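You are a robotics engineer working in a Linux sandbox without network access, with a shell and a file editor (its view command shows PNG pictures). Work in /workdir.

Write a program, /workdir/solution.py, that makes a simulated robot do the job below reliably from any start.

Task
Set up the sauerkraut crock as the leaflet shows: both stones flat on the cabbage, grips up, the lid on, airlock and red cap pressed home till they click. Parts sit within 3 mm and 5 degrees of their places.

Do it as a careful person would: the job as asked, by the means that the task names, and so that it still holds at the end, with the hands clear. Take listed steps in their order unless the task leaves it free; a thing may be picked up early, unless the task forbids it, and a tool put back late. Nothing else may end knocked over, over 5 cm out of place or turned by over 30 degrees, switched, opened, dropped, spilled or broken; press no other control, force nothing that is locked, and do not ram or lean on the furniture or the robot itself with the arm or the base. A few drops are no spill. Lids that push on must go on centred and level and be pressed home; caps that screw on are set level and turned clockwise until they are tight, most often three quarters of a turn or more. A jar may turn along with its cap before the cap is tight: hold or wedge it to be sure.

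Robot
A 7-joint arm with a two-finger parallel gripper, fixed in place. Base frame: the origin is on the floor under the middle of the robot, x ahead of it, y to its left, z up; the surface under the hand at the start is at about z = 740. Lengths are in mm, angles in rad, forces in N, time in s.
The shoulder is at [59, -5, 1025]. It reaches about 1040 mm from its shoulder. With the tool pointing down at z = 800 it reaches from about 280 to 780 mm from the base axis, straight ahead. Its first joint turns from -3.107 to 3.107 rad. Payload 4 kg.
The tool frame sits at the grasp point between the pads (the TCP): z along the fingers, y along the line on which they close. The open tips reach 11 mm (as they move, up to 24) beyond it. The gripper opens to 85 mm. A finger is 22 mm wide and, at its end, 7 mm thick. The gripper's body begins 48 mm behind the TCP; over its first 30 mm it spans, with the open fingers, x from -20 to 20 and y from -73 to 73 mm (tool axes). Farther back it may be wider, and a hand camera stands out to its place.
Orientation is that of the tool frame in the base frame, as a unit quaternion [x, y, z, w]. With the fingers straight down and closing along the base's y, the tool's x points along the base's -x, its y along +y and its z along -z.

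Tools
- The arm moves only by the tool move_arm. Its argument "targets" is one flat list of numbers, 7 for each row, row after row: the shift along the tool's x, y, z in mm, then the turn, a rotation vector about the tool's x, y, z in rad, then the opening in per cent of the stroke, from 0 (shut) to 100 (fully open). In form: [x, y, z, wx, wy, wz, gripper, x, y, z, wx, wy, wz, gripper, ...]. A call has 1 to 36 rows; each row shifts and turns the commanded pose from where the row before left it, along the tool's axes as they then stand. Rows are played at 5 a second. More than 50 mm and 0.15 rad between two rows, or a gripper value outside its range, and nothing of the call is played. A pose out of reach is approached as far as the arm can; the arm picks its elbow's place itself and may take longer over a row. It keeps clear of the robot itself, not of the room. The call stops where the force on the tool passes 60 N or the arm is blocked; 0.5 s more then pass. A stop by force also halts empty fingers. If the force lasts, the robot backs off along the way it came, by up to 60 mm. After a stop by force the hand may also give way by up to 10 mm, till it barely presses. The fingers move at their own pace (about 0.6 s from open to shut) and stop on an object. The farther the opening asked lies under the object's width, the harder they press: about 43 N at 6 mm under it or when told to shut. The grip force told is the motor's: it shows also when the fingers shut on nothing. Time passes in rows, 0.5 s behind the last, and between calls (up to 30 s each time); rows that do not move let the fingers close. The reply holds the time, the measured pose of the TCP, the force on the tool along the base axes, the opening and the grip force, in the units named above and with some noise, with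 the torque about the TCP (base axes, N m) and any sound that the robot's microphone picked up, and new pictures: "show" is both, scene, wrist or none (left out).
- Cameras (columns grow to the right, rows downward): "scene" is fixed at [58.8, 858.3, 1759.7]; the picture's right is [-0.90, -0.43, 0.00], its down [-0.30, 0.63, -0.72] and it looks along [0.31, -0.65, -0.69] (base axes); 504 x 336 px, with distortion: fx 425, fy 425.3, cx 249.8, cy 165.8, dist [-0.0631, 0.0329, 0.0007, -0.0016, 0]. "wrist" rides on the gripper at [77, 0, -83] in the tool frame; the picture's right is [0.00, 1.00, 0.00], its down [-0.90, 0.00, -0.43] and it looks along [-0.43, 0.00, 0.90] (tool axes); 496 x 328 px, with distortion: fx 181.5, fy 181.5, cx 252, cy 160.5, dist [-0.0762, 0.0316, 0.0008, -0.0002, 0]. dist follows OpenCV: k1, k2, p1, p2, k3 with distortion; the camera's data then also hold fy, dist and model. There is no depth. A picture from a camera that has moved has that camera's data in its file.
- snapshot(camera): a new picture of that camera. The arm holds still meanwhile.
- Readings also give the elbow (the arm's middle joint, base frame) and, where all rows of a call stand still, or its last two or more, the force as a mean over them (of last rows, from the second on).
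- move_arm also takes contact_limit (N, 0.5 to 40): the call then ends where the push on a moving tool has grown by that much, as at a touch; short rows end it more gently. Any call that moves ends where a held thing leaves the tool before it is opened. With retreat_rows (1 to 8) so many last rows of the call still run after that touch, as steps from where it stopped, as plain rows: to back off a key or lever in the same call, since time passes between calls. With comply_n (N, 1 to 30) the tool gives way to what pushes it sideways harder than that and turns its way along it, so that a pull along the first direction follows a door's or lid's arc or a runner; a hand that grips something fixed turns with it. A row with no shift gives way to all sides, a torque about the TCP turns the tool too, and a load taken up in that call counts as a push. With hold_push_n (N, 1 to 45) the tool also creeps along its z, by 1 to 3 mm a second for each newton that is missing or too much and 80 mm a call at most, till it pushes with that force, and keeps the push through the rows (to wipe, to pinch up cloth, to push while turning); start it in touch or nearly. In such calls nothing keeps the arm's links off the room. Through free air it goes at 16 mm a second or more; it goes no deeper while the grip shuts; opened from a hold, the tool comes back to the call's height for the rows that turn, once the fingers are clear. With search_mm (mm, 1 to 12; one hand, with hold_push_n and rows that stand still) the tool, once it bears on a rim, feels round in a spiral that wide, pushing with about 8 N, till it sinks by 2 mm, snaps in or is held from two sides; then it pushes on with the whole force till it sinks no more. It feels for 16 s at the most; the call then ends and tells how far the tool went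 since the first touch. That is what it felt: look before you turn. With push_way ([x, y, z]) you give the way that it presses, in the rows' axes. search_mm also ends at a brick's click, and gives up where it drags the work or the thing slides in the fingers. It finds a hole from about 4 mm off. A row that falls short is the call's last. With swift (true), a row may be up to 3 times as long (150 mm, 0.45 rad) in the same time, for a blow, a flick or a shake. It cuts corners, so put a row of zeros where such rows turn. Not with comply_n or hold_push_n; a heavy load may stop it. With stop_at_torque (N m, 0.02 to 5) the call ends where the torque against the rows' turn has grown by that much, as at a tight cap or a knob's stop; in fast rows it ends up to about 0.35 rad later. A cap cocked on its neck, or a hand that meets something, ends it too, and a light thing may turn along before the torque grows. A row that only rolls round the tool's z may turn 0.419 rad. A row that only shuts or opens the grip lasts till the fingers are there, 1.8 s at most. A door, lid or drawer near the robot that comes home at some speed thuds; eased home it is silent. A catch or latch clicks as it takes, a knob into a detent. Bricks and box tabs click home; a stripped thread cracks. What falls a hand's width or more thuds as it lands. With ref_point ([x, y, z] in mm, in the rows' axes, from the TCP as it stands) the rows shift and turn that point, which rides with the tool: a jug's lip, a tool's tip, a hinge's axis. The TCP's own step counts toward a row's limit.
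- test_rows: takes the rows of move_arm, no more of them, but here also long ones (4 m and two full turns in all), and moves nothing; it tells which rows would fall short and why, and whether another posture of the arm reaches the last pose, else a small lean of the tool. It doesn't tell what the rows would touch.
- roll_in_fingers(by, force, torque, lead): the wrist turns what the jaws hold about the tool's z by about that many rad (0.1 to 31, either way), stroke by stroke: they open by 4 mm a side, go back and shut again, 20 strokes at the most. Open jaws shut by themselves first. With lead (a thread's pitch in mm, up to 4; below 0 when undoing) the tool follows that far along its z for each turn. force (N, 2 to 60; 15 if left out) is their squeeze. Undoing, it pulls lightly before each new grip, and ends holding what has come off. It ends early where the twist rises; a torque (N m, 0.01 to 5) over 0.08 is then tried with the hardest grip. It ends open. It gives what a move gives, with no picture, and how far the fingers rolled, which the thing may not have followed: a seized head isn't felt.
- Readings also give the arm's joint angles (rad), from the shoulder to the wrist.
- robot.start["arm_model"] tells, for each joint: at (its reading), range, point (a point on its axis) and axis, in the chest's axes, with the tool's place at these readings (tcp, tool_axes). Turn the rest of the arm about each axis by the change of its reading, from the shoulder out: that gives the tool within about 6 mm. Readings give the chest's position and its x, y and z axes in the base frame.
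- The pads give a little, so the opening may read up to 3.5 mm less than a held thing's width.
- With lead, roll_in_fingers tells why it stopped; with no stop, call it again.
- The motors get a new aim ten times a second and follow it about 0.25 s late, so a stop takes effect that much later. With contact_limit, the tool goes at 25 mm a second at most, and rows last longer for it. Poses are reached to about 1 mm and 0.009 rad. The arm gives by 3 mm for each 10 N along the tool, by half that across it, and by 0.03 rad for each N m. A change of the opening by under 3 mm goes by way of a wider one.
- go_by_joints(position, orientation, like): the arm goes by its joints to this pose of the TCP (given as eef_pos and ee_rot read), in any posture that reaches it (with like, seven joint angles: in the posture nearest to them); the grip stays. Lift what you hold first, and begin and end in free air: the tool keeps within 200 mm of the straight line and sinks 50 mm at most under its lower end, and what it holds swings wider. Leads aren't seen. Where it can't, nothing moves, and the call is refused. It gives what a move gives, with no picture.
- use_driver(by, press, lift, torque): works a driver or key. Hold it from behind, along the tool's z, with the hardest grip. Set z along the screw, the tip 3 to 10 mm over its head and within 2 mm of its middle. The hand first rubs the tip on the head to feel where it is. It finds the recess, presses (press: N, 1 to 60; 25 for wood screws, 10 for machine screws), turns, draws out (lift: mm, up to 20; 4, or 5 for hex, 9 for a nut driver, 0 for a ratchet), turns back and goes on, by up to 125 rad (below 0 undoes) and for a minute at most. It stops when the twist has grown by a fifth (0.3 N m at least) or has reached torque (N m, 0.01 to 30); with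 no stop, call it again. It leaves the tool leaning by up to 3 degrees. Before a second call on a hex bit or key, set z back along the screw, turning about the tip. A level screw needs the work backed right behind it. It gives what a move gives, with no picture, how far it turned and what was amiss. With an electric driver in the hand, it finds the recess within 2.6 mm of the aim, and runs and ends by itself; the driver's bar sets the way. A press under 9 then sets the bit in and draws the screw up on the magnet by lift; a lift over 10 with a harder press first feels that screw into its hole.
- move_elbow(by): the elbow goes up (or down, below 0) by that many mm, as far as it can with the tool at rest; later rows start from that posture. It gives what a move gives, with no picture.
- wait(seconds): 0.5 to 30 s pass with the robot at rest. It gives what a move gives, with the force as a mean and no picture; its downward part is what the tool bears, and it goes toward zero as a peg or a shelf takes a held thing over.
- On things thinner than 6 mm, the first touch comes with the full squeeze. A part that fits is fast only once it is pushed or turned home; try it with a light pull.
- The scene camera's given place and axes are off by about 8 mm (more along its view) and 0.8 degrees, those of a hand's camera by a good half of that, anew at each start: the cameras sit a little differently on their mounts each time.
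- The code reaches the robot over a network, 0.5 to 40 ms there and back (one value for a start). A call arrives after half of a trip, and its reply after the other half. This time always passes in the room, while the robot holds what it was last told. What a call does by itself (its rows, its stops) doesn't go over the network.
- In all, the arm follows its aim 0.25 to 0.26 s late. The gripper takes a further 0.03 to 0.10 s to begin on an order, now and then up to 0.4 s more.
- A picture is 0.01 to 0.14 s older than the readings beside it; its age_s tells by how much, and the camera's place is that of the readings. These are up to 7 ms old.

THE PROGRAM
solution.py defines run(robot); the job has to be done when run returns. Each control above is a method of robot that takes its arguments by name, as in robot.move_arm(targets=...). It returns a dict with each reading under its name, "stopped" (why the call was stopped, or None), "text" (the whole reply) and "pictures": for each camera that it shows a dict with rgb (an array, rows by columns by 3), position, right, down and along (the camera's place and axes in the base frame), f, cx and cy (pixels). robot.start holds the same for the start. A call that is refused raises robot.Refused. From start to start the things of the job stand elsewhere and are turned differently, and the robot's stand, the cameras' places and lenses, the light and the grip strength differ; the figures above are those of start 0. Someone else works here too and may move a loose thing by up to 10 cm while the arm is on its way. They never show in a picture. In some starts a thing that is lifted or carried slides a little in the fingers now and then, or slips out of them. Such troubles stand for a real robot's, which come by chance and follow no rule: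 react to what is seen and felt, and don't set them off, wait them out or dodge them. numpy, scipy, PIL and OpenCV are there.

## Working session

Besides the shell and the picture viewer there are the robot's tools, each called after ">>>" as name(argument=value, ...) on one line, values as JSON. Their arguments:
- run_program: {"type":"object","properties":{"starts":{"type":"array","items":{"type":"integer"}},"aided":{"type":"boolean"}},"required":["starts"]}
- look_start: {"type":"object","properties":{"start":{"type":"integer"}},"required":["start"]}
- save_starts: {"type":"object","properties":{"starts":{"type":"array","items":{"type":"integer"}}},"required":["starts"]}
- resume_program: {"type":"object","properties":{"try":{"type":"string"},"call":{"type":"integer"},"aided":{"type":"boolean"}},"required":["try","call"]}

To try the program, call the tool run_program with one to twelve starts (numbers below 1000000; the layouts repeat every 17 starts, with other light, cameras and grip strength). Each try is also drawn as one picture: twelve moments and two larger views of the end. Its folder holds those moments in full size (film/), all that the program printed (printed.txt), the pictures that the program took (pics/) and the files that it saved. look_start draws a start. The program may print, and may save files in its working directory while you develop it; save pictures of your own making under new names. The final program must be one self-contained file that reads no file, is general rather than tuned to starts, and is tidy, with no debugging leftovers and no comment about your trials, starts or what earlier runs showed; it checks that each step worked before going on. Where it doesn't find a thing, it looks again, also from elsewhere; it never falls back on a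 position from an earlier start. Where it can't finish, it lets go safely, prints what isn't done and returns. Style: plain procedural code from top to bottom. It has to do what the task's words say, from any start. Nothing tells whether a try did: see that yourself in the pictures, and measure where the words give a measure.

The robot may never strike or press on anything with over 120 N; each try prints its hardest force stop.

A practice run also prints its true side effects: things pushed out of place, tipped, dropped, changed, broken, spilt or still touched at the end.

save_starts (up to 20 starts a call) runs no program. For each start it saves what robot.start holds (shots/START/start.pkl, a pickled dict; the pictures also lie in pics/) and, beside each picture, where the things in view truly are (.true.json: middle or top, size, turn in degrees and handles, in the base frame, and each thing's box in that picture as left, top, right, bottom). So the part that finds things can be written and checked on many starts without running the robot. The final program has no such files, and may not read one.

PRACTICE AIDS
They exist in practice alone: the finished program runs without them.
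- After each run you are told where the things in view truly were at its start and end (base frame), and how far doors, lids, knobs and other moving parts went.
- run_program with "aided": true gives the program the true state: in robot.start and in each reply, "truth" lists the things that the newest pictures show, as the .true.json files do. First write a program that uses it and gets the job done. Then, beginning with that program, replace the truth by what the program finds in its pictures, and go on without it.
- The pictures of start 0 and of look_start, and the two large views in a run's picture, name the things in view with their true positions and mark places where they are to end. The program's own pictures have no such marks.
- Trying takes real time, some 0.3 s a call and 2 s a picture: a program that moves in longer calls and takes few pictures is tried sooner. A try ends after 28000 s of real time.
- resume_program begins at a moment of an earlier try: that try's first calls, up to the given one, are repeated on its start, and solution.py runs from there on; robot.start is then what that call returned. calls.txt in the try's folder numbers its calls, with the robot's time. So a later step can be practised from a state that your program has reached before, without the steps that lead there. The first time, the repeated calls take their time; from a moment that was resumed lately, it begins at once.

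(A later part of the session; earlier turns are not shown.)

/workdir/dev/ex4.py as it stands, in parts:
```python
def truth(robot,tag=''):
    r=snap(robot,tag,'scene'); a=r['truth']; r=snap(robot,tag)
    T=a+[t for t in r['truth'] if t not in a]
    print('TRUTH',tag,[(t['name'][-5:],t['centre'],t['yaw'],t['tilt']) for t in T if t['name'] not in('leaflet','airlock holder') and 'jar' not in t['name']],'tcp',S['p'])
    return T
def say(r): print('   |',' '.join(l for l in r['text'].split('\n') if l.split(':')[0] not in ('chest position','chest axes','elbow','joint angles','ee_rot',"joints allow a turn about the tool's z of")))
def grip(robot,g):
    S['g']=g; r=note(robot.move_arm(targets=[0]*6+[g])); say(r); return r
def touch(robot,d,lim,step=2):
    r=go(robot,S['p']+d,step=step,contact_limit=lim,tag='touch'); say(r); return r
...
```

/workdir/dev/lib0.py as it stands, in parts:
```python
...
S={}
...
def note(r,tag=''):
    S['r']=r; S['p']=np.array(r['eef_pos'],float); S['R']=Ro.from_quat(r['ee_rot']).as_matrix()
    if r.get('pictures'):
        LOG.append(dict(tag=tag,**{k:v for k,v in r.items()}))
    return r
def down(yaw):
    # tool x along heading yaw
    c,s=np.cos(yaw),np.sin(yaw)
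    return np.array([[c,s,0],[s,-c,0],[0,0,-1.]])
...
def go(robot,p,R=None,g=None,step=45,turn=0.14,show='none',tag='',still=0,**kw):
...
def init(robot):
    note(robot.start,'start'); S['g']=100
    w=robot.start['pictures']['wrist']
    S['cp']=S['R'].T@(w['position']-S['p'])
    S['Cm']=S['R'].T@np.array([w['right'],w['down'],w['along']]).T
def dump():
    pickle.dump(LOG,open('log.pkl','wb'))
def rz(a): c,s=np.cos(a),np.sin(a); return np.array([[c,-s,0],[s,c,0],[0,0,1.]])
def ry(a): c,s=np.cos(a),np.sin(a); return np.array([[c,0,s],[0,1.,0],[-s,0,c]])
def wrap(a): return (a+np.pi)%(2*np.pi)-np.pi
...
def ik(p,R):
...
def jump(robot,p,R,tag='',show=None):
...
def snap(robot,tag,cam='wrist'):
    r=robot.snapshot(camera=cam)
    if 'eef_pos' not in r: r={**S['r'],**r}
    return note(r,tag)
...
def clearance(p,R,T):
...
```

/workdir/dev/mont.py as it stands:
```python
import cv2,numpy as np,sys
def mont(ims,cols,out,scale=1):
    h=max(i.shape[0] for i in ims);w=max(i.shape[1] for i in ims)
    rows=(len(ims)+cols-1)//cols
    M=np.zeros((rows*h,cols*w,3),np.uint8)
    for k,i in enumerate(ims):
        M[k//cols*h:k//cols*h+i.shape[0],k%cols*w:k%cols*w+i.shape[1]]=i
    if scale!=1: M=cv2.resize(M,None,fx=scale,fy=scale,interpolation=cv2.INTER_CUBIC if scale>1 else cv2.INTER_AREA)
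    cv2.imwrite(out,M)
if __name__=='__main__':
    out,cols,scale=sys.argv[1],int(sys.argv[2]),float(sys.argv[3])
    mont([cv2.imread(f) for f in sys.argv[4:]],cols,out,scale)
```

>>> run_program(starts=[3], aided=true)

```text
start 3: the program ran to its end; ended at 78 s after 69 calls; force stops 0; side effects: none; picture: runs/007_start3/film.png
truly, at the start (base frame, mm): stoneware crock middle [656.0, -176.0, 804.0], turned 5.0 degrees; weighting stone middle [488.0, -35.0, 758.0], turned 6.0 degrees; weighting stone middle [413.0, -288.0, 758.0], turned -158.0 degrees; crock lid middle [694.0, 41.0, 758.0], turned -104.0 degrees; airlock middle [532.0, 84.0, 756.0], turned -105.0 degrees; red airlock cap middle [730.0, -312.0, 746.0], turned 79.0 degrees; airlock holder middle [600.0, 195.0, 756.0], turned -90.0 degrees
truly, at the end (base frame, mm): stoneware crock middle [656.0, -176.0, 804.0], turned 5.0 degrees; weighting stone middle [665.0, -145.0, 836.0], turned -16.0 degrees; weighting stone middle [648.0, -208.0, 836.0], turned 163.0 degrees; crock lid middle [748.0, 26.0, 758.0], turned -102.0 degrees; airlock middle [532.0, 84.0, 756.0], turned -105.0 degrees; red airlock cap middle [730.0, -312.0, 746.0], turned 79.0 degrees; leaflet middle [974.0, -67.0, 873.0], turned -94.0 degrees; airlock holder middle [600.0, 195.0, 756.0], turned -90.0 degrees
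d', [748.0, 26.0, 758.0], -102.0, 0), ('rlock', [532.0, 84.0, 756.0], -105.0, 90), ('k cap', [730.0, -312.0, 746.0], 79.0, 0)] tcp [694.7  41.9 784.9]
 t 62.5 err [0.3 1.3 1.1] [-0.34 -0.01 -0.49] F [0.0, 0.3, -0.9] op 0.2 None
   | time_s: 63.6 eef_pos: [694.7, 41.9, 945.7] wrist_force: [-0.1, 0.2, -0.5] mean force: [-0.18, 0.05, -0.27] moment: [0.05, 0.02, 0.01] opening: 0.2 grip_force: 19.7
jump  dt 2.5 err [ 0.04 -0.29  0.  ] [-0.02 -0.11  0.13] [ 0.01 -0.    0.01  0.   -0.01 -0.    0.01] None
 t 67.1 err [-1.4  0.8  0.7] [ 0.03  0.23 -0.1 ] F [-0.4, 0.8, 0.8] op 0.2 None
TRUTH hover lid [('crock', [656.0, -176.0, 804.0], 5.0, 0), ('stone', [664.0, -148.0, 836.0], -17.0, 0), ('stone', [649.0, -204.0, 836.0], 163.0, 0), ('k lid', [748.0, 26.0, 758.0], -102.0, 0), ('rlock', [532.0, 84.0, 756.0], -105.0, 90), ('k cap', [730.0, -312.0, 746.0], 79.0, 0)] tcp [ 654.6 -175.2  935.7]
touch t 73.5 err [ 1.  -0.4 -0.5] [-0.02 -0.11  0.  ] F [0.4, -0.3, -0.6] op 0.2 None
   | time_s: 73.5 eef_pos: [655.6, -175.6, 885.2] wrist_force: [0.4, -0.3, -0.6] moment: [0.0, -0.03, 0.02] opening: 0.2 grip_force: 19.4
TRUTH down [('crock', [656.0, -176.0, 804.0], 5.0, 0), ('stone', [664.0, -148.0, 836.0], -17.0, 0), ('stone', [649.0, -204.0, 836.0], 163.0, 0), ('k lid', [748.0, 26.0, 758.0], -102.0, 0), ('rlock', [532.0, 84.0, 756.0], -105.0, 90), ('k cap', [730.0, -312.0, 746.0], 79.0, 0)] tcp [ 655.6 -175.6  885.2]
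touch t 76.1 err [0.  0.  0.6] [ 0.02  0.11 -0.  ] F [0.4, -0.6, 0.6] op 0.2 None
   | time_s: 76.1 eef_pos: [655.6, -175.6, 875.8] wrist_force: [0.4, -0.6, 0.6] moment: [0.01, 0.04, 0.04] opening: 0.2 grip_force: 19.1
TRUTH pressed [('crock', [656.0, -176.0, 804.0], 5.0, 0), ('stone', [664.0, -148.0, 836.0], -17.0, 0), ('stone', [649.0, -204.0, 836.0], 163.0, 0), ('k lid', [748.0, 26.0, 758.0], -102.0, 0), ('rlock', [532.0, 84.0, 756.0], -105.0, 90), ('k cap', [730.0, -312.0, 746.0], 79.0, 0)] tcp [ 655.6 -175.6  875.8]
   | time_s: 77.3 eef_pos: [656.2, -175.8, 875.2] wrist_force: [0.3, 0.3, 0.6] mean force: [-0.23, -0.25, 0.07] moment: [-0.01, -0.01, 0.0] opening: 60.1 grip_force: 0.0
 t 78.2 err [-1.1 -1.5 -0.8] [0. 0. 0.] F [-0.1, -0.4, -0.6] op 60.1 None
TRUTH placed [('crock', [656.0, -176.0, 804.0], 5.0, 0), ('stone', [665.0, -145.0, 836.0], -16.0, 0), ('stone', [648.0, -208.0, 836.0], 163.0, 0), ('k lid', [748.0, 26.0, 758.0], -102.0, 0), ('rlock', [532.0, 84.0, 756.0], -105.0, 90), ('k cap', [730.0, -312.0, 746.0], 79.0, 0)] tcp [ 654.9 -177.5  964.2]
```

```bash
cd /workdir; python3 - <<'E'
import re
for l in open('runs/007_start3/printed.txt').read().split('\n')[:62]:
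    if l.startswith('TRUTH'): l=re.sub(r", \('(rlock|k cap)[^)]*\)|\('crock[^)]*\), |\.0|'",'',l)
    if l.startswith(('jump',' t ','touch')): continue
    print(re.sub(r'time_s|eef_pos|wrist_','',l)[:260])
E
python3 dev/mont.py viz/a.png 4 0.9 $(ls runs/007_start3/pics/*wrist.png | tail -n +3 | head -12)
```

```text
TRUTH over [(stone, [488, -35, 758], 6, 0), (stone, [413, -288, 758], -158, 0), (k lid, [694, 41, 758], -104, 0)] tcp [ 450.5  -49.9 1050. ]
   | : 12.6 : [488.9, -38.4, 784.5] force: [0.2, -0.4, -0.1] mean force: [0.0, 0.06, -0.24] moment: [-0.04, -0.11, -0.02] opening: 13.9 grip_force: 33.0
TRUTH gripped [(stone, [487, -35, 758], 6, 0), (stone, [413, -288, 758], -158, 0), (k lid, [694, 41, 758], -104, 0)] tcp [488.9 -38.4 784.5]
   | : 15.0 : [485.9, -40.0, 945.0] force: [-0.1, 0.2, -2.0] mean force: [-0.03, 0.01, -1.89] moment: [-0.01, -0.03, 0.0] opening: 13.9 grip_force: 32.9
TRUTH hover stone [(stone, [664, -147, 903], -17, 0), (stone, [413, -288, 758], -158, 0), (k lid, [694, 41, 758], -104, 0)] tcp [ 663.7 -151.7  930. ]
   | : 26.5 : [663.4, -151.9, 862.5] force: [0.1, 0.2, -2.0] moment: [-0.03, 0.01, 0.02] opening: 13.9 grip_force: 33.0 stopped in row 36: the force on the tool changed by as much as was asked; the commanded pose now lies on the row's line, as far along as the
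TRUTH down [(stone, [663, -148, 836], -17, 0), (stone, [413, -288, 758], -158, 0), (k lid, [694, 41, 758], -104, 0)] tcp [ 663.4 -151.9  862.5]
   | : 27.6 : [663.6, -151.8, 862.8] force: [0.8, -1.0, -2.3] mean force: [-0.13, 0.47, -1.69] moment: [0.01, -0.01, -0.01] opening: 13.9 grip_force: 32.8
   | : 28.6 : [663.0, -151.5, 862.5] force: [-1.0, 0.0, -0.6] mean force: [0.03, 0.06, -0.37] moment: [-0.01, -0.02, 0.01] opening: 25.7 grip_force: 0.1
TRUTH placed [(stone, [664, -148, 836], -17, 0), (stone, [413, -288, 758], -158, 0), (k lid, [694, 41, 758], -104, 0)] tcp [ 663.2 -153.1  931.5]
   | : 36.6 : [410.2, -284.6, 784.8] force: [0.3, -0.1, 0.6] mean force: [-0.05, -0.06, 0.32] moment: [-0.06, 0.03, 0.06] opening: 14.2 grip_force: 33.3
TRUTH gripped [(stone, [664, -148, 836], -17, 0), (stone, [413, -288, 758], -158, 0), (k lid, [694, 41, 758], -104, 0)] tcp [ 410.2 -284.6  784.8]
   | : 39.0 : [409.6, -287.2, 943.5] force: [-0.4, 0.2, -2.2] mean force: [-0.03, -0.03, -2.08] moment: [0.0, 0.01, -0.02] opening: 14.2 grip_force: 32.8
TRUTH hover stone [(stone, [664, -148, 836], -17, 0), (stone, [649, -204, 903], 163, 1), (k lid, [694, 41, 758], -104, 0)] tcp [ 649.1 -199.8  930. ]
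   | : 51.4 : [649.1, -199.9, 862.9] force: [-0.3, -0.1, 0.2] moment: [-0.01, -0.11, 0.05] opening: 14.2 grip_force: 32.6 stopped in row 36: the force on the tool changed by as much as was asked; the commanded pose now lies on the row's line, as far along as t
TRUTH down [(stone, [664, -148, 836], -17, 0), (stone, [650, -204, 836], 163, 0), (k lid, [694, 41, 758], -104, 0)] tcp [ 649.1 -199.9  862.9]
   | : 52.5 : [649.1, -199.9, 863.2] force: [-0.9, -0.3, 0.1] mean force: [-0.22, -0.25, -0.59] moment: [0.01, -0.11, -0.02] opening: 14.2 grip_force: 32.5
   | : 53.5 : [649.1, -199.9, 863.3] force: [0.3, 0.2, 0.3] mean force: [-0.04, -0.21, 0.14] moment: [-0.01, 0.01, 0.02] opening: 25.7 grip_force: 0.1
TRUTH placed [(stone, [664, -148, 836], -17, 0), (stone, [649, -204, 836], 163, 0), (k lid, [694, 41, 758], -104, 0)] tcp [ 647.5 -198.1  928.6]
   | : 61.1 : [694.7, 41.9, 784.9] force: [0.2, -0.9, -0.7] mean force: [-0.01, 0.02, 0.1] moment: [0.04, 0.01, -0.01] opening: 0.2 grip_force: 19.9
TRUTH gripped [(stone, [664, -148, 836], -17, 0), (stone, [649, -204, 836], 163, 0), (k lid, [748, 26, 758], -102, 0)] tcp [694.7  41.9 784.9]
   | : 63.6 : [694.7, 41.9, 945.7] force: [-0.1, 0.2, -0.5] mean force: [-0.18, 0.05, -0.27] moment: [0.05, 0.02, 0.01] opening: 0.2 grip_force: 19.7
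TRUTH hover lid [(stone, [664, -148, 836], -17, 0), (stone, [649, -204, 836], 163, 0), (k lid, [748, 26, 758], -102, 0)] tcp [ 654.6 -175.2  935.7]
   | : 73.5 : [655.6, -175.6, 885.2] force: [0.4, -0.3, -0.6] moment: [0.0, -0.03, 0.02] opening: 0.2 grip_force: 19.4
TRUTH down [(stone, [664, -148, 836], -17, 0), (stone, [649, -204, 836], 163, 0), (k lid, [748, 26, 758], -102, 0)] tcp [ 655.6 -175.6  885.2]
   | : 76.1 : [655.6, -175.6, 875.8] force: [0.4, -0.6, 0.6] moment: [0.01, 0.04, 0.04] opening: 0.2 grip_force: 19.1
TRUTH pressed [(stone, [664, -148, 836], -17, 0), (stone, [649, -204, 836], 163, 0), (k lid, [748, 26, 758], -102, 0)] tcp [ 655.6 -175.6  875.8]
   | : 77.3 : [656.2, -175.8, 875.2] force: [0.3, 0.3, 0.6] mean force: [-0.23, -0.25, 0.07] moment: [-0.01, -0.01, 0.0] opening: 60.1 grip_force: 0.0
TRUTH placed [(stone, [665, -145, 836], -16, 0), (stone, [648, -208, 836], 163, 0), (k lid, [748, 26, 758], -102, 0)] tcp [ 654.9 -177.5  964.2]
```

View /workdir/viz/a.png

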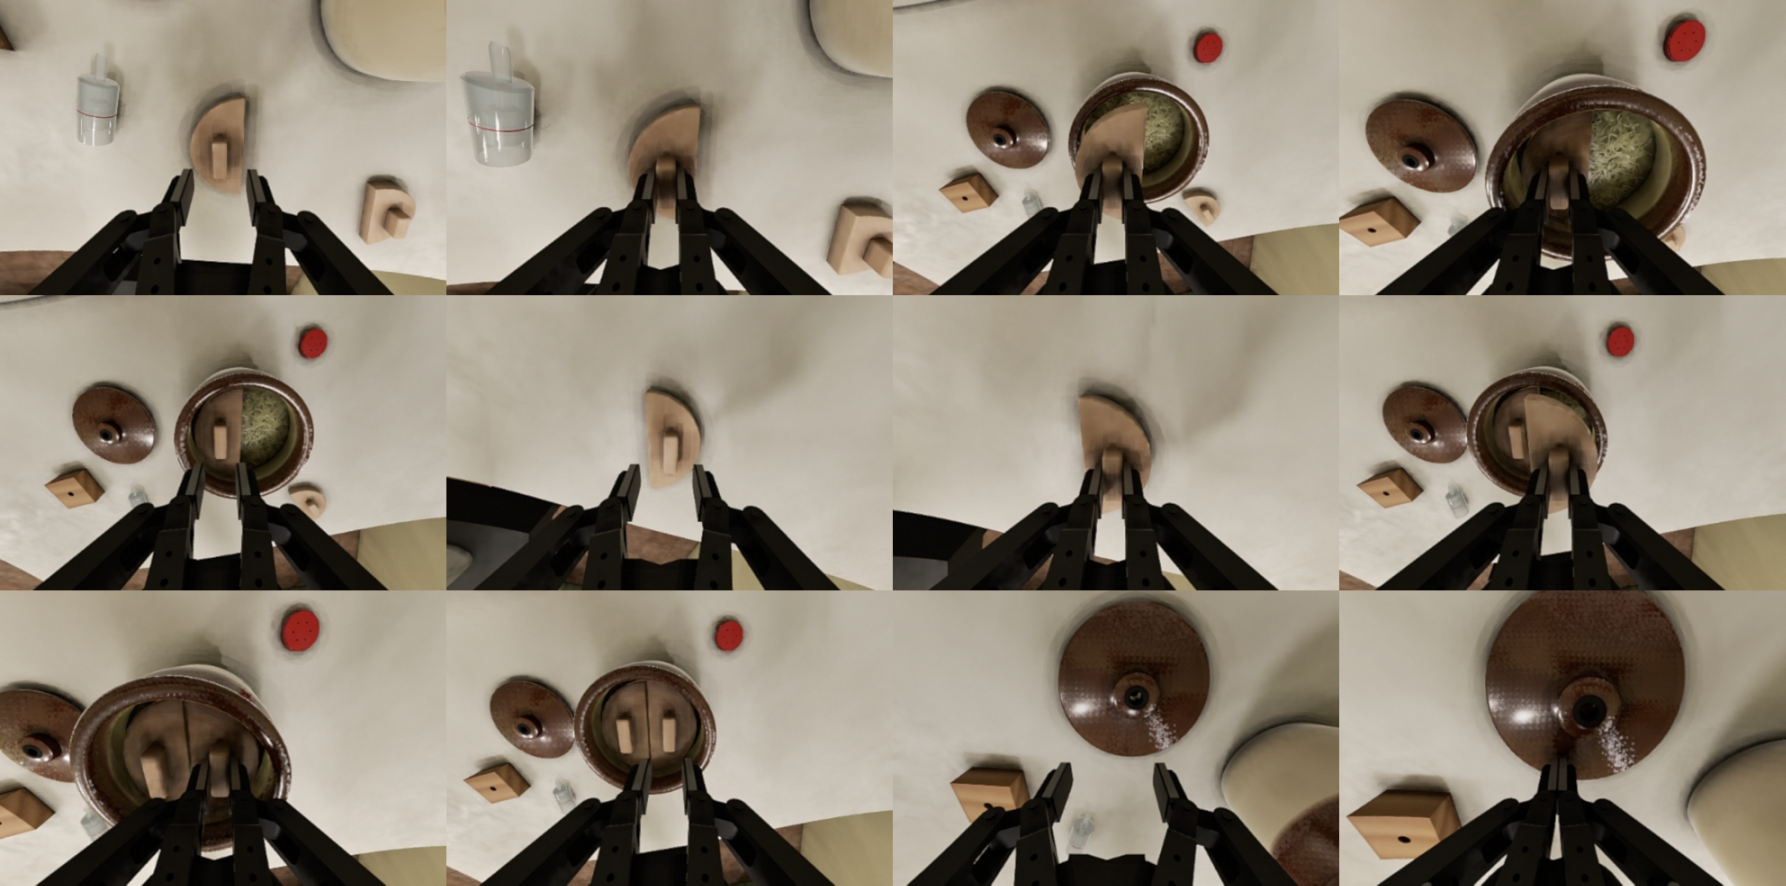

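```bash
cd /workdir; sed -n 36,52p runs/007_start3/calls.txt; grep -m1 "stopped in row" runs/007_start3/printed.txt; python3 - <<'E'
s=open('/workdir/dev/ex4.py').read()
s=s[:s.index('def run')]
s=s.replace("if t['name'] not in('leaflet','airlock holder') and 'jar' not in t['name']","if t['name'] in ('crock lid','airlock','red airlock cap','stoneware crock')")
s+='''
def lean(h,a): return down(h)@ry(np.radians(a))
def run(robot):
    r=robot.snapshot(camera='wrist'); robot.start.update(r)
    init(robot)
    try:
        up=np.array([0,0,1.]);C=np.array([656,-176,804.]);b=np.arctan2(C[1],C[0]-60)
        S['g']=75
        jump(robot,[690,30,950],down(0))
        T=truth(robot,'over'); get=lambda n:[t for t in T if t['name']==n]
        t=get('crock lid')[0];c=np.array(t['centre']);c[2]=783;h=np.arctan2(c[1],c[0]-60);R=lean(h,10)
        jump(robot,c+up*160,R); go(robot,c+up*40,R); T=truth(robot,'pre lid');c[:2]=get('crock lid')[0]['centre'][:2]
        go(robot,c+up*40,R);go(robot,c,R); grip(robot,0); truth(robot,'gripped')
        go(robot,c+up*160,R); say(note(robot.wait(seconds=.5)))
        p=C.copy();p[2]=935;R=lean(b,10)
        jump(robot,p-rz(b)@[60,0,0],R); snap(robot,'lid offset');go(robot,p+[2,0,0],R);truth(robot,'hover lid')
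        touch(robot,-up*50,6); truth(robot,'down')
        touch(robot,-up*10,20,1); truth(robot,'pressed')
        grip(robot,70); go(robot,p+up*30,S['R']); T=truth(robot,'placed')
        t=get('airlock')[0];h=np.radians(t['yaw']+90);c=np.array(t['centre'])-rz(h)@[18,0,0];c[2]=766;R=lean(h,45)
        jump(robot,c+up*220,R); go(robot,c+up*40,R); T=truth(robot,'pre air')
        go(robot,c,R); grip(robot,0); truth(robot,'gripped')
        go(robot,c+up*260,R); truth(robot,'lifted')
        best=None
        for H in np.radians(np.arange(0,360,15)):
            p=np.array([C[0],C[1],1000])+rz(H)@[10.5,0,0]*-1
            q=ik(p,lean(H,-45));q2=ik(p-up*50,lean(H,-45))
            if q and q2:
                print(round(np.degrees(wrap(H-b))),q[0],round(clearance(p-up*50,lean(H,-45),T)))
                sc=min(q[0][3]-.3,(HI-abs(q[0]))[4:].min(),abs(q[0][5]))
                if best is None or sc>best[0]: best=(sc,H)
        H=best[1];R=lean(H,-45);p=np.array([C[0],C[1],1000])
        jump(robot,p,R);T=truth(robot,'hover air')
        p[:2]+=np.array(get('crock lid')[0]['centre'][:2])-get('airlock')[0]['centre'][:2];p[2]=975
        go(robot,p,R);T=truth(robot,'hover air')
        for k in range(4):
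            touch(robot,-up*(40 if k==0 else 15),(4,10,20,35)[k],1.5); truth(robot,'pushed')
        grip(robot,70); go(robot,S['p']-S['R'][:,2]*60+up*30,R);T=truth(robot,'released')
        t=get('red airlock cap')[0] if get('red airlock cap') else dict(centre=[730,-312,746.])
        c=np.array(t['centre']);h=np.arctan2(c[1],c[0]-60);R=lean(h,10);c[2]=766;c-=rz(h)@[3,0,0]
        jump(robot,c+up*250,lean(h,25));go(robot,c+up*40,R);T=truth(robot,'pre cap')
        go(robot,c,R); grip(robot,0); truth(robot,'gripped')
        go(robot,c+up*240-rz(h)@[60,0,0],R);R=lean(b,10);p=np.array([C[0],C[1],1000])
        jump(robot,p,R);T=truth(robot,'hover cap')
        p[:2]+=np.array(get('airlock')[0]['centre'][:2])-get('red airlock cap')[0]['centre'][:2]
        go(robot,p,R);T=truth(robot,'hover cap')
        for k in range(4):
            touch(robot,-up*(40 if k==0 else 10),(4,10,20,35)[k],1.5); truth(robot,'pushed')
        grip(robot,70); go(robot,S['p']+up*40,R);T=truth(robot,'released')
    finally: dump()
'''
open('/workdir/dev/ex5.py','w').write(s)
E
cat dev/lib0.py dev/ex5.py > solution.py
```

```text
36 43.5 s snapshot
37 43.5 s snapshot
38 51.4 s move_arm
39 51.5 s snapshot
40 51.5 s snapshot
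41 52.5 s wait
42 53.5 s move_arm
43 54.4 s move_arm
44 54.4 s snapshot
45 54.5 s snapshot
46 57.0 s go_by_joints
47 58.9 s move_arm
48 58.9 s snapshot
49 59.8 s move_arm
50 61.1 s move_arm
51 61.1 s snapshot
52 61.2 s snapshot
touch t 26.5 err [-0.3 -0.2 12.5] [-0.24 -0.08  0.  ] F [0.1, 0.2, -2.0] op 13.9 stopped in row 36: the force on the tool changed by as much as was asked; the commanded pose now lies on the row's line, as far along as the tool got
```

>>> resume_program(try="runs/007_start3", call=45, aided=true)

```text
start 3: the program ran to its end; ended at 148 s after 94 calls; force stops 0; side effects: none; picture: runs/008_start3/film.png
truly, at the start (base frame, mm): stoneware crock middle [656.0, -176.0, 804.0], turned 5.0 degrees; weighting stone middle [488.0, -35.0, 758.0], turned 6.0 degrees; weighting stone middle [413.0, -288.0, 758.0], turned -158.0 degrees; crock lid middle [694.0, 41.0, 758.0], turned -104.0 degrees; airlock middle [532.0, 84.0, 756.0], turned -105.0 degrees; red airlock cap middle [730.0, -312.0, 746.0], turned 79.0 degrees; airlock holder middle [600.0, 195.0, 756.0], turned -90.0 degrees
truly, at the end (base frame, mm): stoneware crock middle [656.0, -176.0, 804.0], turned 5.0 degrees; weighting stone middle [665.0, -143.0, 836.0], turned -16.0 degrees; weighting stone middle [646.0, -209.0, 836.0], turned 166.0 degrees; crock lid middle [759.0, 35.0, 758.0], turned -105.0 degrees; airlock middle [759.0, 35.0, 797.0], turned 6.0 degrees; red airlock cap middle [669.0, 36.0, 759.0], turned -43.0 degrees; leaflet middle [974.0, -67.0, 873.0], turned -94.0 degrees; airlock holder middle [600.0, 195.0, 756.0], turned -90.0 degrees
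.0], 87.0, 0)] tcp [ 655.9 -176.1 1000.2]
 t 134.1 err [-2.1 -2.   0.7] [-0.18  0.06  0.16] F [0.1, -0.4, 1.4] op 37.0 None
TRUTH hover cap [('crock', [656.0, -176.0, 804.0], 5.0, 0), ('k lid', [759.0, 35.0, 758.0], -105.0, 0), ('rlock', [759.0, 35.0, 797.0], 6.0, 0), ('k cap', [757.0, 33.0, 982.0], 88.0, 0)] tcp [ 754.9   34.  1000.7]
touch t 140.1 err [-0.3  2.9 -1.5] [ 0.11 -0.02  0.01] F [0.0, 0.8, 0.3] op 37.0 None
   | time_s: 140.1 eef_pos: [754.6, 36.9, 959.2] wrist_force: [0.0, 0.8, 0.3] moment: [0.02, 0.0, 0.02] opening: 37.0 grip_force: 33.5
TRUTH pushed [('crock', [656.0, -176.0, 804.0], 5.0, 0), ('k lid', [759.0, 35.0, 758.0], -105.0, 0), ('rlock', [759.0, 35.0, 797.0], 6.0, 0), ('k cap', [757.0, 36.0, 940.0], 88.0, 0)] tcp [754.6  36.9 959.2]
touch t 142.1 err [ 1.4  0.  -0.8] [0. 0. 0.] F [-0.5, 0.0, -0.3] op 37.0 None
   | time_s: 142.1 eef_pos: [756.0, 36.9, 948.4] wrist_force: [-0.5, 0.0, -0.3] moment: [-0.01, 0.0, 0.01] opening: 37.0 grip_force: 33.3
TRUTH pushed [('crock', [656.0, -176.0, 804.0], 5.0, 0), ('k lid', [759.0, 35.0, 758.0], -105.0, 0), ('rlock', [759.0, 35.0, 797.0], 6.0, 0), ('k cap', [758.0, 36.0, 929.0], 88.0, 0)] tcp [756.   36.9 948.4]
touch t 144.1 err [ 0.2 -0.2  0. ] [0. 0. 0.] F [0.1, 0.1, 0.2] op 37.0 None
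   | time_s: 144.1 eef_pos: [756.2, 36.7, 938.4] wrist_force: [0.1, 0.1, 0.2] moment: [0.01, 0.0, 0.04] opening: 37.0 grip_force: 33.2
TRUTH pushed [('crock', [656.0, -176.0, 804.0], 5.0, 0), ('k lid', [759.0, 35.0, 758.0], -105.0, 0), ('rlock', [759.0, 35.0, 797.0], 6.0, 0), ('k cap', [758.0, 36.0, 919.0], 88.0, 0)] tcp [756.2  36.7 938.4]
touch t 146.1 err [ 0.  -0.8  0.7] [0. 0. 0.] F [0.2, 0.4, -0.2] op 37.0 None
   | time_s: 146.1 eef_pos: [756.2, 35.9, 929.1] wrist_force: [0.2, 0.4, -0.2] moment: [-0.03, 0.01, -0.01] opening: 37.0 grip_force: 32.2
TRUTH pushed [('crock', [656.0, -176.0, 804.0], 5.0, 0), ('k lid', [759.0, 35.0, 758.0], -105.0, 0), ('rlock', [759.0, 35.0, 797.0], 6.0, 0), ('k cap', [758.0, 35.0, 910.0], 88.0, 0)] tcp [756.2  35.9 929.1]
   | time_s: 147.2 eef_pos: [756.3, 37.0, 928.9] wrist_force: [0.8, -0.4, -0.2] mean force: [-0.22, 0.12, -0.1] moment: [-0.01, 0.0, 0.02] opening: 59.9 grip_force: 0.0
 t 148.1 err [ 0.3 -0.9 -1.8] [ 0.03 -0.09  0.18] F [-0.4, 0.1, 0.6] op 59.9 None
TRUTH released [('crock', [656.0, -176.0, 804.0], 5.0, 0), ('k lid', [759.0, 35.0, 758.0], -105.0, 0), ('rlock', [759.0, 35.0, 797.0], 6.0, 0), ('k cap', [669.0, 36.0, 759.0], -43.0, 90)] tcp [756.6  36.1 967.1]
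```

```bash
cd /workdir; cat > dev/pp.py <<'E'
import re,sys
for l in open(f'/workdir/runs/{sys.argv[1]}/printed.txt').read().split('\n')[int(sys.argv[2]):int(sys.argv[3])]:
    if l.startswith('TRUTH'): l=re.sub(r"\('crock[^)]*\), |\.0|'",'',l)
    if l.startswith((' t ','touch')): continue
    print(re.sub(r'time_s|eef_pos|wrist_|the force on the tool changed by as much as was asked; the commanded pose now lies on the row.s line, as far along as the tool got','',l)[:260])
E
python3 dev/pp.py 008_start3 0 22
```

```text
jump  dt 1.7 err [-0.1  0.3 -0.3] [-0.11  0.11 -0.23] [-0.    0.   -0.01 -0.    0.01  0.01 -0.01] None
TRUTH over [(k lid, [694, 41, 758], -104, 0), (rlock, [532, 84, 756], -105, 90), (k cap, [730, -312, 746], 79, 0)] tcp [689.9  30.3 949.7]
jump  dt 1.8 err [ 0.1  0.  -0.1] [ 0.13  0.13 -0.01] [-0.01  0.   -0.03 -0.01  0.02  0.01 -0.01] None
TRUTH pre lid [(k lid, [724, 33, 758], -103, 0), (rlock, [532, 84, 756], -105, 90), (k cap, [730, -312, 746], 79, 0), (k lid, [734, 30, 758], -102, 0)] tcp [695.3  40.6 824.3]
   | : 62.5 : [723.8, 33.2, 782.8] force: [-0.2, 0.0, 0.7] mean force: [-0.48, -0.45, 0.6] moment: [0.01, -0.02, -0.03] opening: 0.0 grip_force: 27.0
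TRUTH gripped [(k lid, [759, 35, 758], -105, 0), (rlock, [532, 84, 756], -105, 90), (k cap, [730, -312, 746], 79, 0)] tcp [723.8  33.2 782.8]
   | : 65.0 : [721.4, 34.3, 943.2] force: [-0.2, -1.1, -0.6] mean force: [0.17, -0.34, 0.19] moment: [0.01, -0.03, -0.01] opening: 0.0 grip_force: 26.5
jump  dt 1.9 err [0.14 0.21 0.3 ] [-0.18 -0.06 -0.07] [ 0.01 -0.    0.01  0.   -0.   -0.    0.  ] None
TRUTH hover lid [(k lid, [759, 35, 758], -105, 0), (rlock, [532, 84, 756], -105, 90), (k cap, [730, -312, 746], 79, 0)] tcp [ 658.4 -176.9  934.9]
   | : 73.7 : [659.2, -176.4, 883.8] force: [-0.2, 0.1, 0.6] moment: [-0.03, 0.01, 0.02] opening: 0.0 grip_force: 26.3
TRUTH down [(k lid, [759, 35, 758], -105, 0), (rlock, [532, 84, 756], -105, 90), (k cap, [730, -312, 746], 79, 0)] tcp [ 659.2 -176.4  883.8]
   | : 76.3 : [659.3, -176.3, 873.3] force: [0.2, 0.5, 0.5] moment: [-0.04, -0.02, -0.02] opening: 0.0 grip_force: 26.6
TRUTH pressed [(k lid, [759, 35, 758], -105, 0), (rlock, [532, 84, 756], -105, 90), (k cap, [730, -312, 746], 79, 0)] tcp [ 659.3 -176.3  873.3]
   | : 77.5 : [659.5, -176.5, 874.0] force: [1.9, -0.6, 0.5] mean force: [0.32, -0.11, 0.76] moment: [-0.02, -0.04, 0.02] opening: 61.6 grip_force: 0.0
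```

View /workdir/runs/008_start3/film.png

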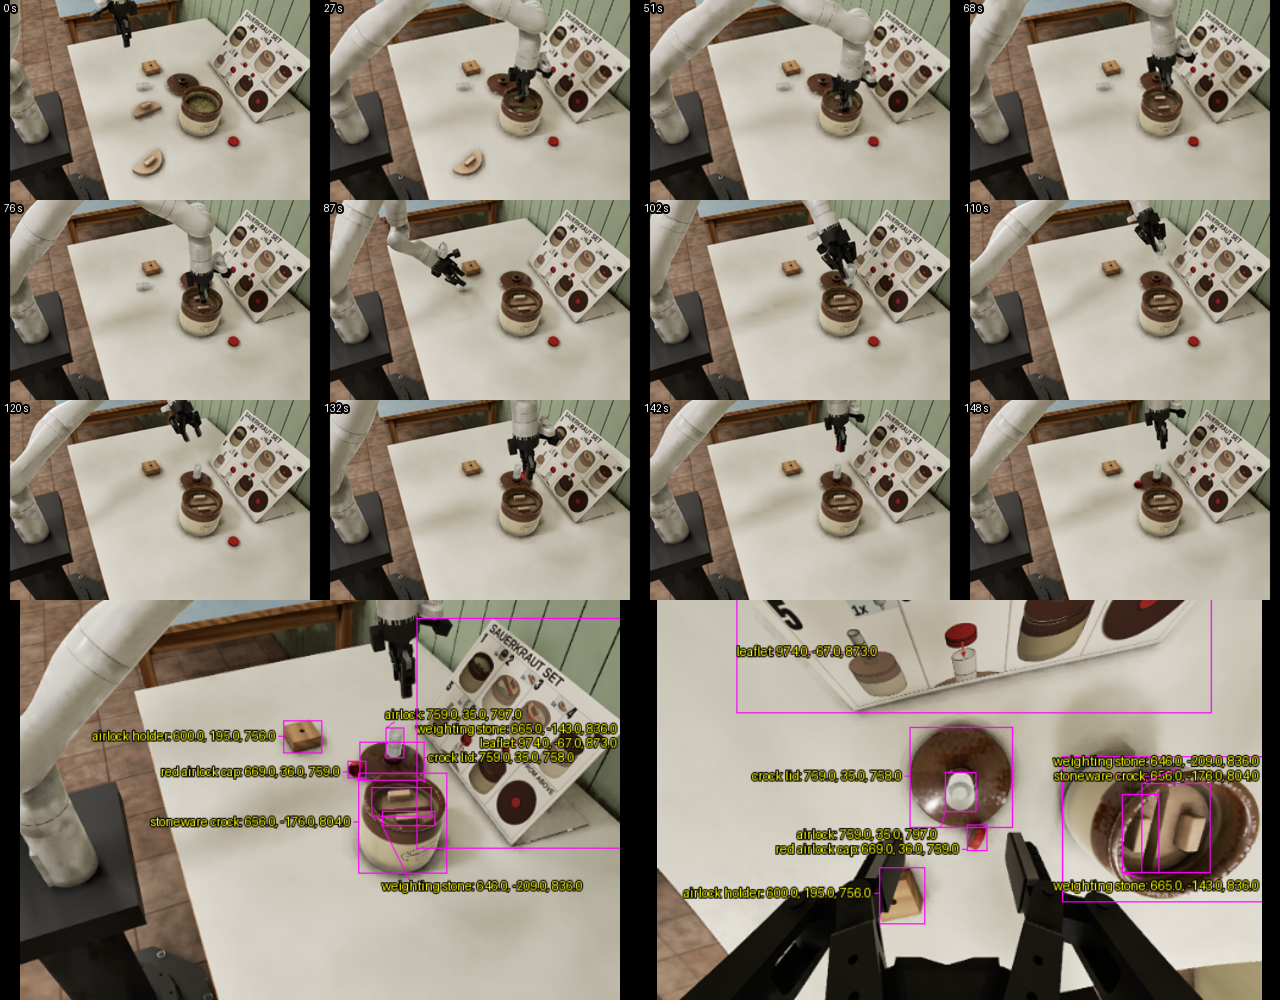

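```bash
cd /workdir; python3 - <<'E'
s=open('/workdir/dev/ex5.py').read()
s=s.replace("""        go(robot,c+up*40,R);go(robot,c,R); grip""","""        go(robot,c+up*40,R);T=truth(robot,'pre lid');c[:2]=get('crock lid')[0]['centre'][:2];c-=rz(h)@[2.5,0,0];go(robot,c+up*40,R);go(robot,c,R); grip""")
open('/workdir/dev/ex5.py','w').write(s)
E
cat dev/lib0.py dev/ex5.py > solution.py
```

```text
(no output)
```

>>> resume_program(try="runs/007_start3", call=45, aided=true)

```text
start 3: the program ran to its end; ended at 146 s after 97 calls; force stops 0; side effects: none; picture: runs/009_start3/film.png
truly, at the start (base frame, mm): stoneware crock middle [656.0, -176.0, 804.0], turned 5.0 degrees; weighting stone middle [488.0, -35.0, 758.0], turned 6.0 degrees; weighting stone middle [413.0, -288.0, 758.0], turned -158.0 degrees; crock lid middle [694.0, 41.0, 758.0], turned -104.0 degrees; airlock middle [532.0, 84.0, 756.0], turned -105.0 degrees; red airlock cap middle [730.0, -312.0, 746.0], turned 79.0 degrees; airlock holder middle [600.0, 195.0, 756.0], turned -90.0 degrees
truly, at the end (base frame, mm): stoneware crock middle [656.0, -176.0, 804.0], turned 5.0 degrees; weighting stone middle [661.0, -147.0, 836.0], turned -16.0 degrees; weighting stone middle [644.0, -204.0, 836.0], turned 166.0 degrees; crock lid middle [783.0, -252.0, 761.0], turned -141.0 degrees; airlock middle [784.0, -251.0, 799.0], turned -1.0 degrees; red airlock cap middle [728.0, -310.0, 747.0], turned 76.0 degrees; leaflet middle [974.0, -67.0, 873.0], turned -94.0 degrees; airlock holder middle [600.0, 195.0, 756.0], turned -90.0 degrees
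06  0.02 -0.05] F [0.8, 0.3, 0.6] op 0.1 None
TRUTH hover cap [('crock', [656.0, -176.0, 804.0], 5.0, 0), ('k lid', [783.0, -252.0, 761.0], -141.0, 3), ('rlock', [784.0, -251.0, 799.0], -1.0, 3), ('k cap', [728.0, -310.0, 747.0], 76.0, 0)] tcp [ 714.1 -118.3  999.3]
touch t 137.7 err [-1.8  0.8 -0.1] [-0.11  0.02 -0.01] F [0.0, -0.3, -0.2] op 0.1 None
   | time_s: 137.7 eef_pos: [712.3, -117.5, 959.2] wrist_force: [0.0, -0.3, -0.2] moment: [0.0, 0.01, 0.04] opening: 0.1 grip_force: 25.9
TRUTH pushed [('crock', [656.0, -176.0, 804.0], 5.0, 0), ('k lid', [783.0, -252.0, 761.0], -141.0, 3), ('rlock', [784.0, -251.0, 799.0], -1.0, 3), ('k cap', [728.0, -310.0, 747.0], 76.0, 0)] tcp [ 712.3 -117.5  959.2]
touch t 139.7 err [ 0.   0.3 -0.4] [0. 0. 0.] F [0.1, 0.2, 0.1] op 0.1 None
   | time_s: 139.7 eef_pos: [712.3, -117.2, 948.8] wrist_force: [0.1, 0.2, 0.1] moment: [0.0, 0.04, 0.03] opening: 0.1 grip_force: 26.0
TRUTH pushed [('crock', [656.0, -176.0, 804.0], 5.0, 0), ('k lid', [783.0, -252.0, 761.0], -141.0, 3), ('rlock', [784.0, -251.0, 799.0], -1.0, 3), ('k cap', [728.0, -310.0, 747.0], 76.0, 0)] tcp [ 712.3 -117.2  948.8]
touch t 141.7 err [ 0.5 -0.7  0. ] [ 0.11 -0.02  0.01] F [0.4, -0.2, -0.9] op 0.1 None
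   | time_s: 141.7 eef_pos: [712.8, -117.9, 938.8] wrist_force: [0.4, -0.2, -0.9] moment: [0.01, -0.01, -0.04] opening: 0.1 grip_force: 25.5
TRUTH pushed [('crock', [656.0, -176.0, 804.0], 5.0, 0), ('k lid', [783.0, -252.0, 761.0], -141.0, 3), ('rlock', [784.0, -251.0, 799.0], -1.0, 3), ('k cap', [728.0, -310.0, 747.0], 76.0, 0)] tcp [ 712.8 -117.9  938.8]
touch t 143.7 err [-0.3  0.   1. ] [0. 0. 0.] F [-0.4, -0.2, -0.6] op 0.1 None
   | time_s: 143.7 eef_pos: [712.5, -117.9, 929.8] wrist_force: [-0.4, -0.2, -0.6] moment: [0.01, -0.01, -0.01] opening: 0.1 grip_force: 25.9
TRUTH pushed [('crock', [656.0, -176.0, 804.0], 5.0, 0), ('k lid', [783.0, -252.0, 761.0], -141.0, 3), ('rlock', [784.0, -251.0, 799.0], -1.0, 3), ('k cap', [728.0, -310.0, 747.0], 76.0, 0)] tcp [ 712.5 -117.9  929.8]
   | time_s: 144.9 eef_pos: [712.5, -117.9, 929.8] wrist_force: [-0.9, 0.4, 0.0] mean force: [-0.14, 0.03, 0.08] moment: [-0.02, -0.01, 0.01] opening: 59.5 grip_force: 0.0
 t 145.7 err [-1.  -0.5 -1.3] [-0.2  -0.17 -0.06] F [0.0, -0.2, -1.6] op 59.5 None
TRUTH released [('crock', [656.0, -176.0, 804.0], 5.0, 0), ('k lid', [783.0, -252.0, 761.0], -141.0, 3), ('rlock', [784.0, -251.0, 799.0], -1.0, 3), ('k cap', [728.0, -310.0, 747.0], 76.0, 0)] tcp [ 711.5 -118.4  968.5]
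```

```bash
cd /workdir; python3 dev/pp.py 009_start3 5 82;python3 dev/mont.py viz/a.png 4 0.9 $(ls runs/009_start3/pics/*wrist.png | tail -n 24 | awk 'NR!=6&&NR!=14&&NR!=21&&NR!=22')
```

```text
TRUTH pre lid [(k lid, [748, 26, 758], -102, 0), (rlock, [532, 84, 756], -105, 90), (k cap, [730, -312, 746], 79, 0)] tcp [724.1  33.2 821. ]
   | : 64.6 : [745.6, 26.7, 784.4] force: [-0.2, 0.4, 1.8] mean force: [0.27, -0.2, 0.32] moment: [-0.44, 0.03, -0.08] opening: 38.7 grip_force: 32.7
TRUTH gripped [(k lid, [747, 27, 758], -102, 0), (rlock, [532, 84, 756], -105, 90), (k cap, [730, -312, 746], 79, 0), (k lid, [748, 27, 758], -102, 0)] tcp [745.6  26.7 784.4]
   | : 67.1 : [744.3, 24.6, 943.1] force: [0.6, -0.3, -3.5] mean force: [-0.14, -0.29, -3.61] moment: [0.01, 0.01, -0.03] opening: 38.7 grip_force: 33.0
jump  dt 2.2 err [-0.46  0.01  0.1 ] [ 0.05 -0.09 -0.05] [-0.   -0.    0.    0.01 -0.   -0.01  0.  ] None
TRUTH hover lid [(k lid, [660, -177, 908], -122, 0), (rlock, [532, 84, 756], -105, 90), (k cap, [730, -312, 746], 79, 0)] tcp [ 657.6 -176.   934.2]
   | : 74.2 : [657.9, -176.0, 909.0] force: [-1.9, -0.4, -2.1] moment: [0.01, 0.04, -0.03] opening: 38.0 grip_force: 33.1 stopped in row 16: 
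TRUTH down [(k lid, [660, -177, 883], -123, 3), (rlock, [532, 84, 756], -105, 90), (k cap, [730, -312, 746], 79, 0)] tcp [ 657.9 -176.   909. ]
   | : 76.9 : [658.1, -176.2, 909.1] force: [-5.1, 0.8, 10.5] moment: [0.1, 0.04, 0.09] opening: 38.0 grip_force: 32.7
TRUTH pressed [(k lid, [661, -177, 883], -123, 3), (rlock, [532, 84, 756], -105, 90), (k cap, [730, -312, 746], 79, 0)] tcp [ 658.1 -176.2  909.1]
   | : 78.3 : [659.0, -176.5, 909.3] force: [-0.5, -0.3, 0.2] mean force: [-0.29, 0.09, -0.73] moment: [0.0, 0.0, -0.02] opening: 59.8 grip_force: 0.0
TRUTH placed [(k lid, [656, -176, 879], -124, 0), (rlock, [532, 84, 756], -105, 90), (k cap, [730, -312, 746], 79, 0)] tcp [ 655.1 -174.6  953.6]
jump  dt 6.5 err [ 0.09 -0.36  0.  ] [ 0.   -0.06 -0.04] [-0.02  0.   -0.03 -0.    0.    0.01 -0.01] None
TRUTH pre air [(k lid, [656, -176, 879], -124, 0), (rlock, [532, 84, 756], -105, 90), (k cap, [730, -312, 746], 79, 0)] tcp [515.4  89.9 806.3]
   | : 89.5 : [514.7, 88.5, 765.8] force: [-0.4, -0.8, 0.2] mean force: [0.04, 0.14, 0.04] moment: [-0.01, 0.0, 0.02] opening: 32.0 grip_force: 32.7
TRUTH gripped [(k lid, [656, -176, 879], -124, 0), (rlock, [532, 84, 756], -105, 90), (k cap, [730, -312, 746], 79, 0)] tcp [514.7  88.5 765.8]
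TRUTH lifted [(k lid, [656, -176, 879], -124, 0), (rlock, [530, 84, 1016], -106, 90), (k cap, [730, -312, 746], 79, 0)] tcp [ 512.4   88.5 1025.8]
91 [0.04 0.94 0.   0.8  0.75 1.66 1.24] 38
106 [0.05 0.79 0.   1.11 0.8  1.38 1.3 ] 38
121 [0.04 0.67 0.   1.36 0.88 1.11 1.38] 38
136 [0.01 0.56 0.   1.56 0.97 0.84 1.48] 38
151 [-0.07  0.47  0.    1.71  1.04  0.57  1.63] 38
166 [-0.17  0.42  0.    1.8   0.99  0.3   1.92] 38
-179 [-0.3   0.4   0.    1.83 -0.23  0.13 -2.89] 38
-164 [-0.43  0.43  0.    1.79 -1.03  0.35 -1.83] 38
-149 [-0.53  0.49  0.    1.68 -1.03  0.63 -1.59] 38
-134 [-0.6   0.58  0.    1.52 -0.95  0.9  -1.46] 38
-119 [-0.63  0.69  0.    1.31 -0.86  1.16 -1.36] 38
-104 [-0.63  0.82  0.    1.05 -0.79  1.43 -1.28] 38
-89 [-0.61  0.98  0.    0.72 -0.74  1.72 -1.23] 38
jump  dt 10.9 err [-0.3  0.6  0. ] [-0.06 -0.19 -0.16] [-0.01  0.   -0.02 -0.    0.01  0.01 -0.01] None
TRUTH hover air [(k lid, [656, -176, 879], -124, 0), (rlock, [658, -185, 982], 16, 0), (k cap, [730, -312, 746], 79, 0)] tcp [ 655.7 -175.4 1000. ]
TRUTH hover air [(k lid, [656, -176, 879], -124, 0), (rlock, [656, -177, 956], 16, 0), (k cap, [730, -312, 746], 79, 0)] tcp [ 653.9 -167.9  973.9]
   | : 109.4 : [654.3, -167.7, 937.1] force: [-1.0, 0.6, 0.1] moment: [0.0, 0.05, -0.02] opening: 32.0 grip_force: 33.0
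TRUTH pushed [(k lid, [657, -177, 879], -124, 0), (rlock, [657, -177, 919], 16, 0), (k cap, [730, -312, 746], 79, 0)] tcp [ 654.3 -167.7  937.1]
   | : 111.5 : [654.3, -167.2, 935.0] force: [-0.2, -0.2, 0.5] moment: [-0.03, 0.04, -0.02] opening: 32.0 grip_force: 33.1 heard: snap stopped in row 7: 
TRUTH pushed [(k lid, [657, -177, 879], -124, 0), (rlock, [657, -177, 917], 16, 0), (k cap, [730, -312, 746], 79, 0)] tcp [ 654.3 -167.2  935. ]
   | : 114.1 : [654.0, -166.8, 935.0] force: [-0.8, 1.0, 1.0] moment: [0.02, 0.02, -0.04] opening: 32.0 grip_force: 32.4 stopped in row 10: 
TRUTH pushed [(k lid, [656, -176, 879], -124, 0), (rlock, [656, -176, 917], 16, 0), (k cap, [730, -312, 746], 79, 0)] tcp [ 654.  -166.8  935. ]
   | : 116.7 : [654.5, -167.0, 934.9] force: [-4.9, 2.7, 22.8] moment: [-0.14, 0.31, 0.0] opening: 32.0 grip_force: 32.8
TRUTH pushed [(k lid, [657, -177, 879], -124, 0), (rlock, [657, -177, 917], 16, 0), (k cap, [730, -312, 746], 79, 0)] tcp [ 654.5 -167.   934.9]
   | : 118.2 : [655.1, -167.0, 934.8] force: [0.2, -0.5, -0.6] mean force: [-0.18, -0.16, 0.57] moment: [0.02, 0.01, 0.02] opening: 59.6 grip_force: 0.0
TRUTH released [(k lid, [658, -177, 879], -124, 0), (rlock, [658, -177, 917], 16, 0), (k cap, [730, -312, 746], 79, 0)] tcp [ 642.3 -127.3  992.3]
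jump  dt 4.5 err [ 0.02 -0.07 -0.2 ] [0.07 0.04 0.15] [ 0.    0.    0.01  0.   -0.01  0.    0.01] None
TRUTH pre cap [(k lid, [785, -248, 761], -139, 3), (rlock, [786, -247, 799], 1, 3), (k cap, [730, -313, 747], 80, 0)] tcp [ 729.8 -310.   808.1]
   | : 127.4 : [726.5, -317.9, 777.9] force: [-3.2, -4.9, 17.8] mean force: [-1.8, -2.48, 16.03] moment: [-0.1, 0.18, 0.03] opening: 0.1 grip_force: 23.0
TRUTH gripped [(k lid, [783, -256, 761], -138, 3), (rlock, [784, -254, 799], 2, 3), (k cap, [732, -316, 746], 80, 0)] tcp [ 726.5 -317.9  777.9]
jump  dt 2.0 err [-0.4  0.5 -0.2] [0.06 0.14 0.18] [-0.01  0.   -0.01 -0.    0.01  0.    0.  ] None
TRUTH hover cap [(k lid, [783, -252, 761], -141, 3), (rlock, [784, -251, 799], -1, 3), (k cap, [728, -310, 747], 76, 0)] tcp [ 655.6 -175.5  999.8]
TRUTH hover cap [(k lid, [783, -252, 761], -141, 3), (rlock, [784, -251, 799], -1, 3), (k cap, [728, -310, 747], 76, 0)] tcp [ 714.1 -118.3  999.3]
   | : 137.7 : [712.3, -117.5, 959.2] force: [0.0, -0.3, -0.2] moment: [0.0, 0.01, 0.04] opening: 0.1 grip_force: 25.9
TRUTH pushed [(k lid, [783, -252, 761], -141, 3), (rlock, [784, -251, 799], -1, 3), (k cap, [728, -310, 747], 76, 0)] tcp [ 712.3 -117.5  959.2]
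   | : 139.7 : [712.3, -117.2, 948.8] force: [0.1, 0.2, 0.1] moment: [0.0, 0.04, 0.03] opening: 0.1 grip_force: 26.0
TRUTH pushed [(k lid, [783, -252, 761], -141, 3), (rlock, [784, -251, 799], -1, 3), (k cap, [728, -310, 747], 76, 0)] tcp [ 712.3 -117.2  948.8]
```

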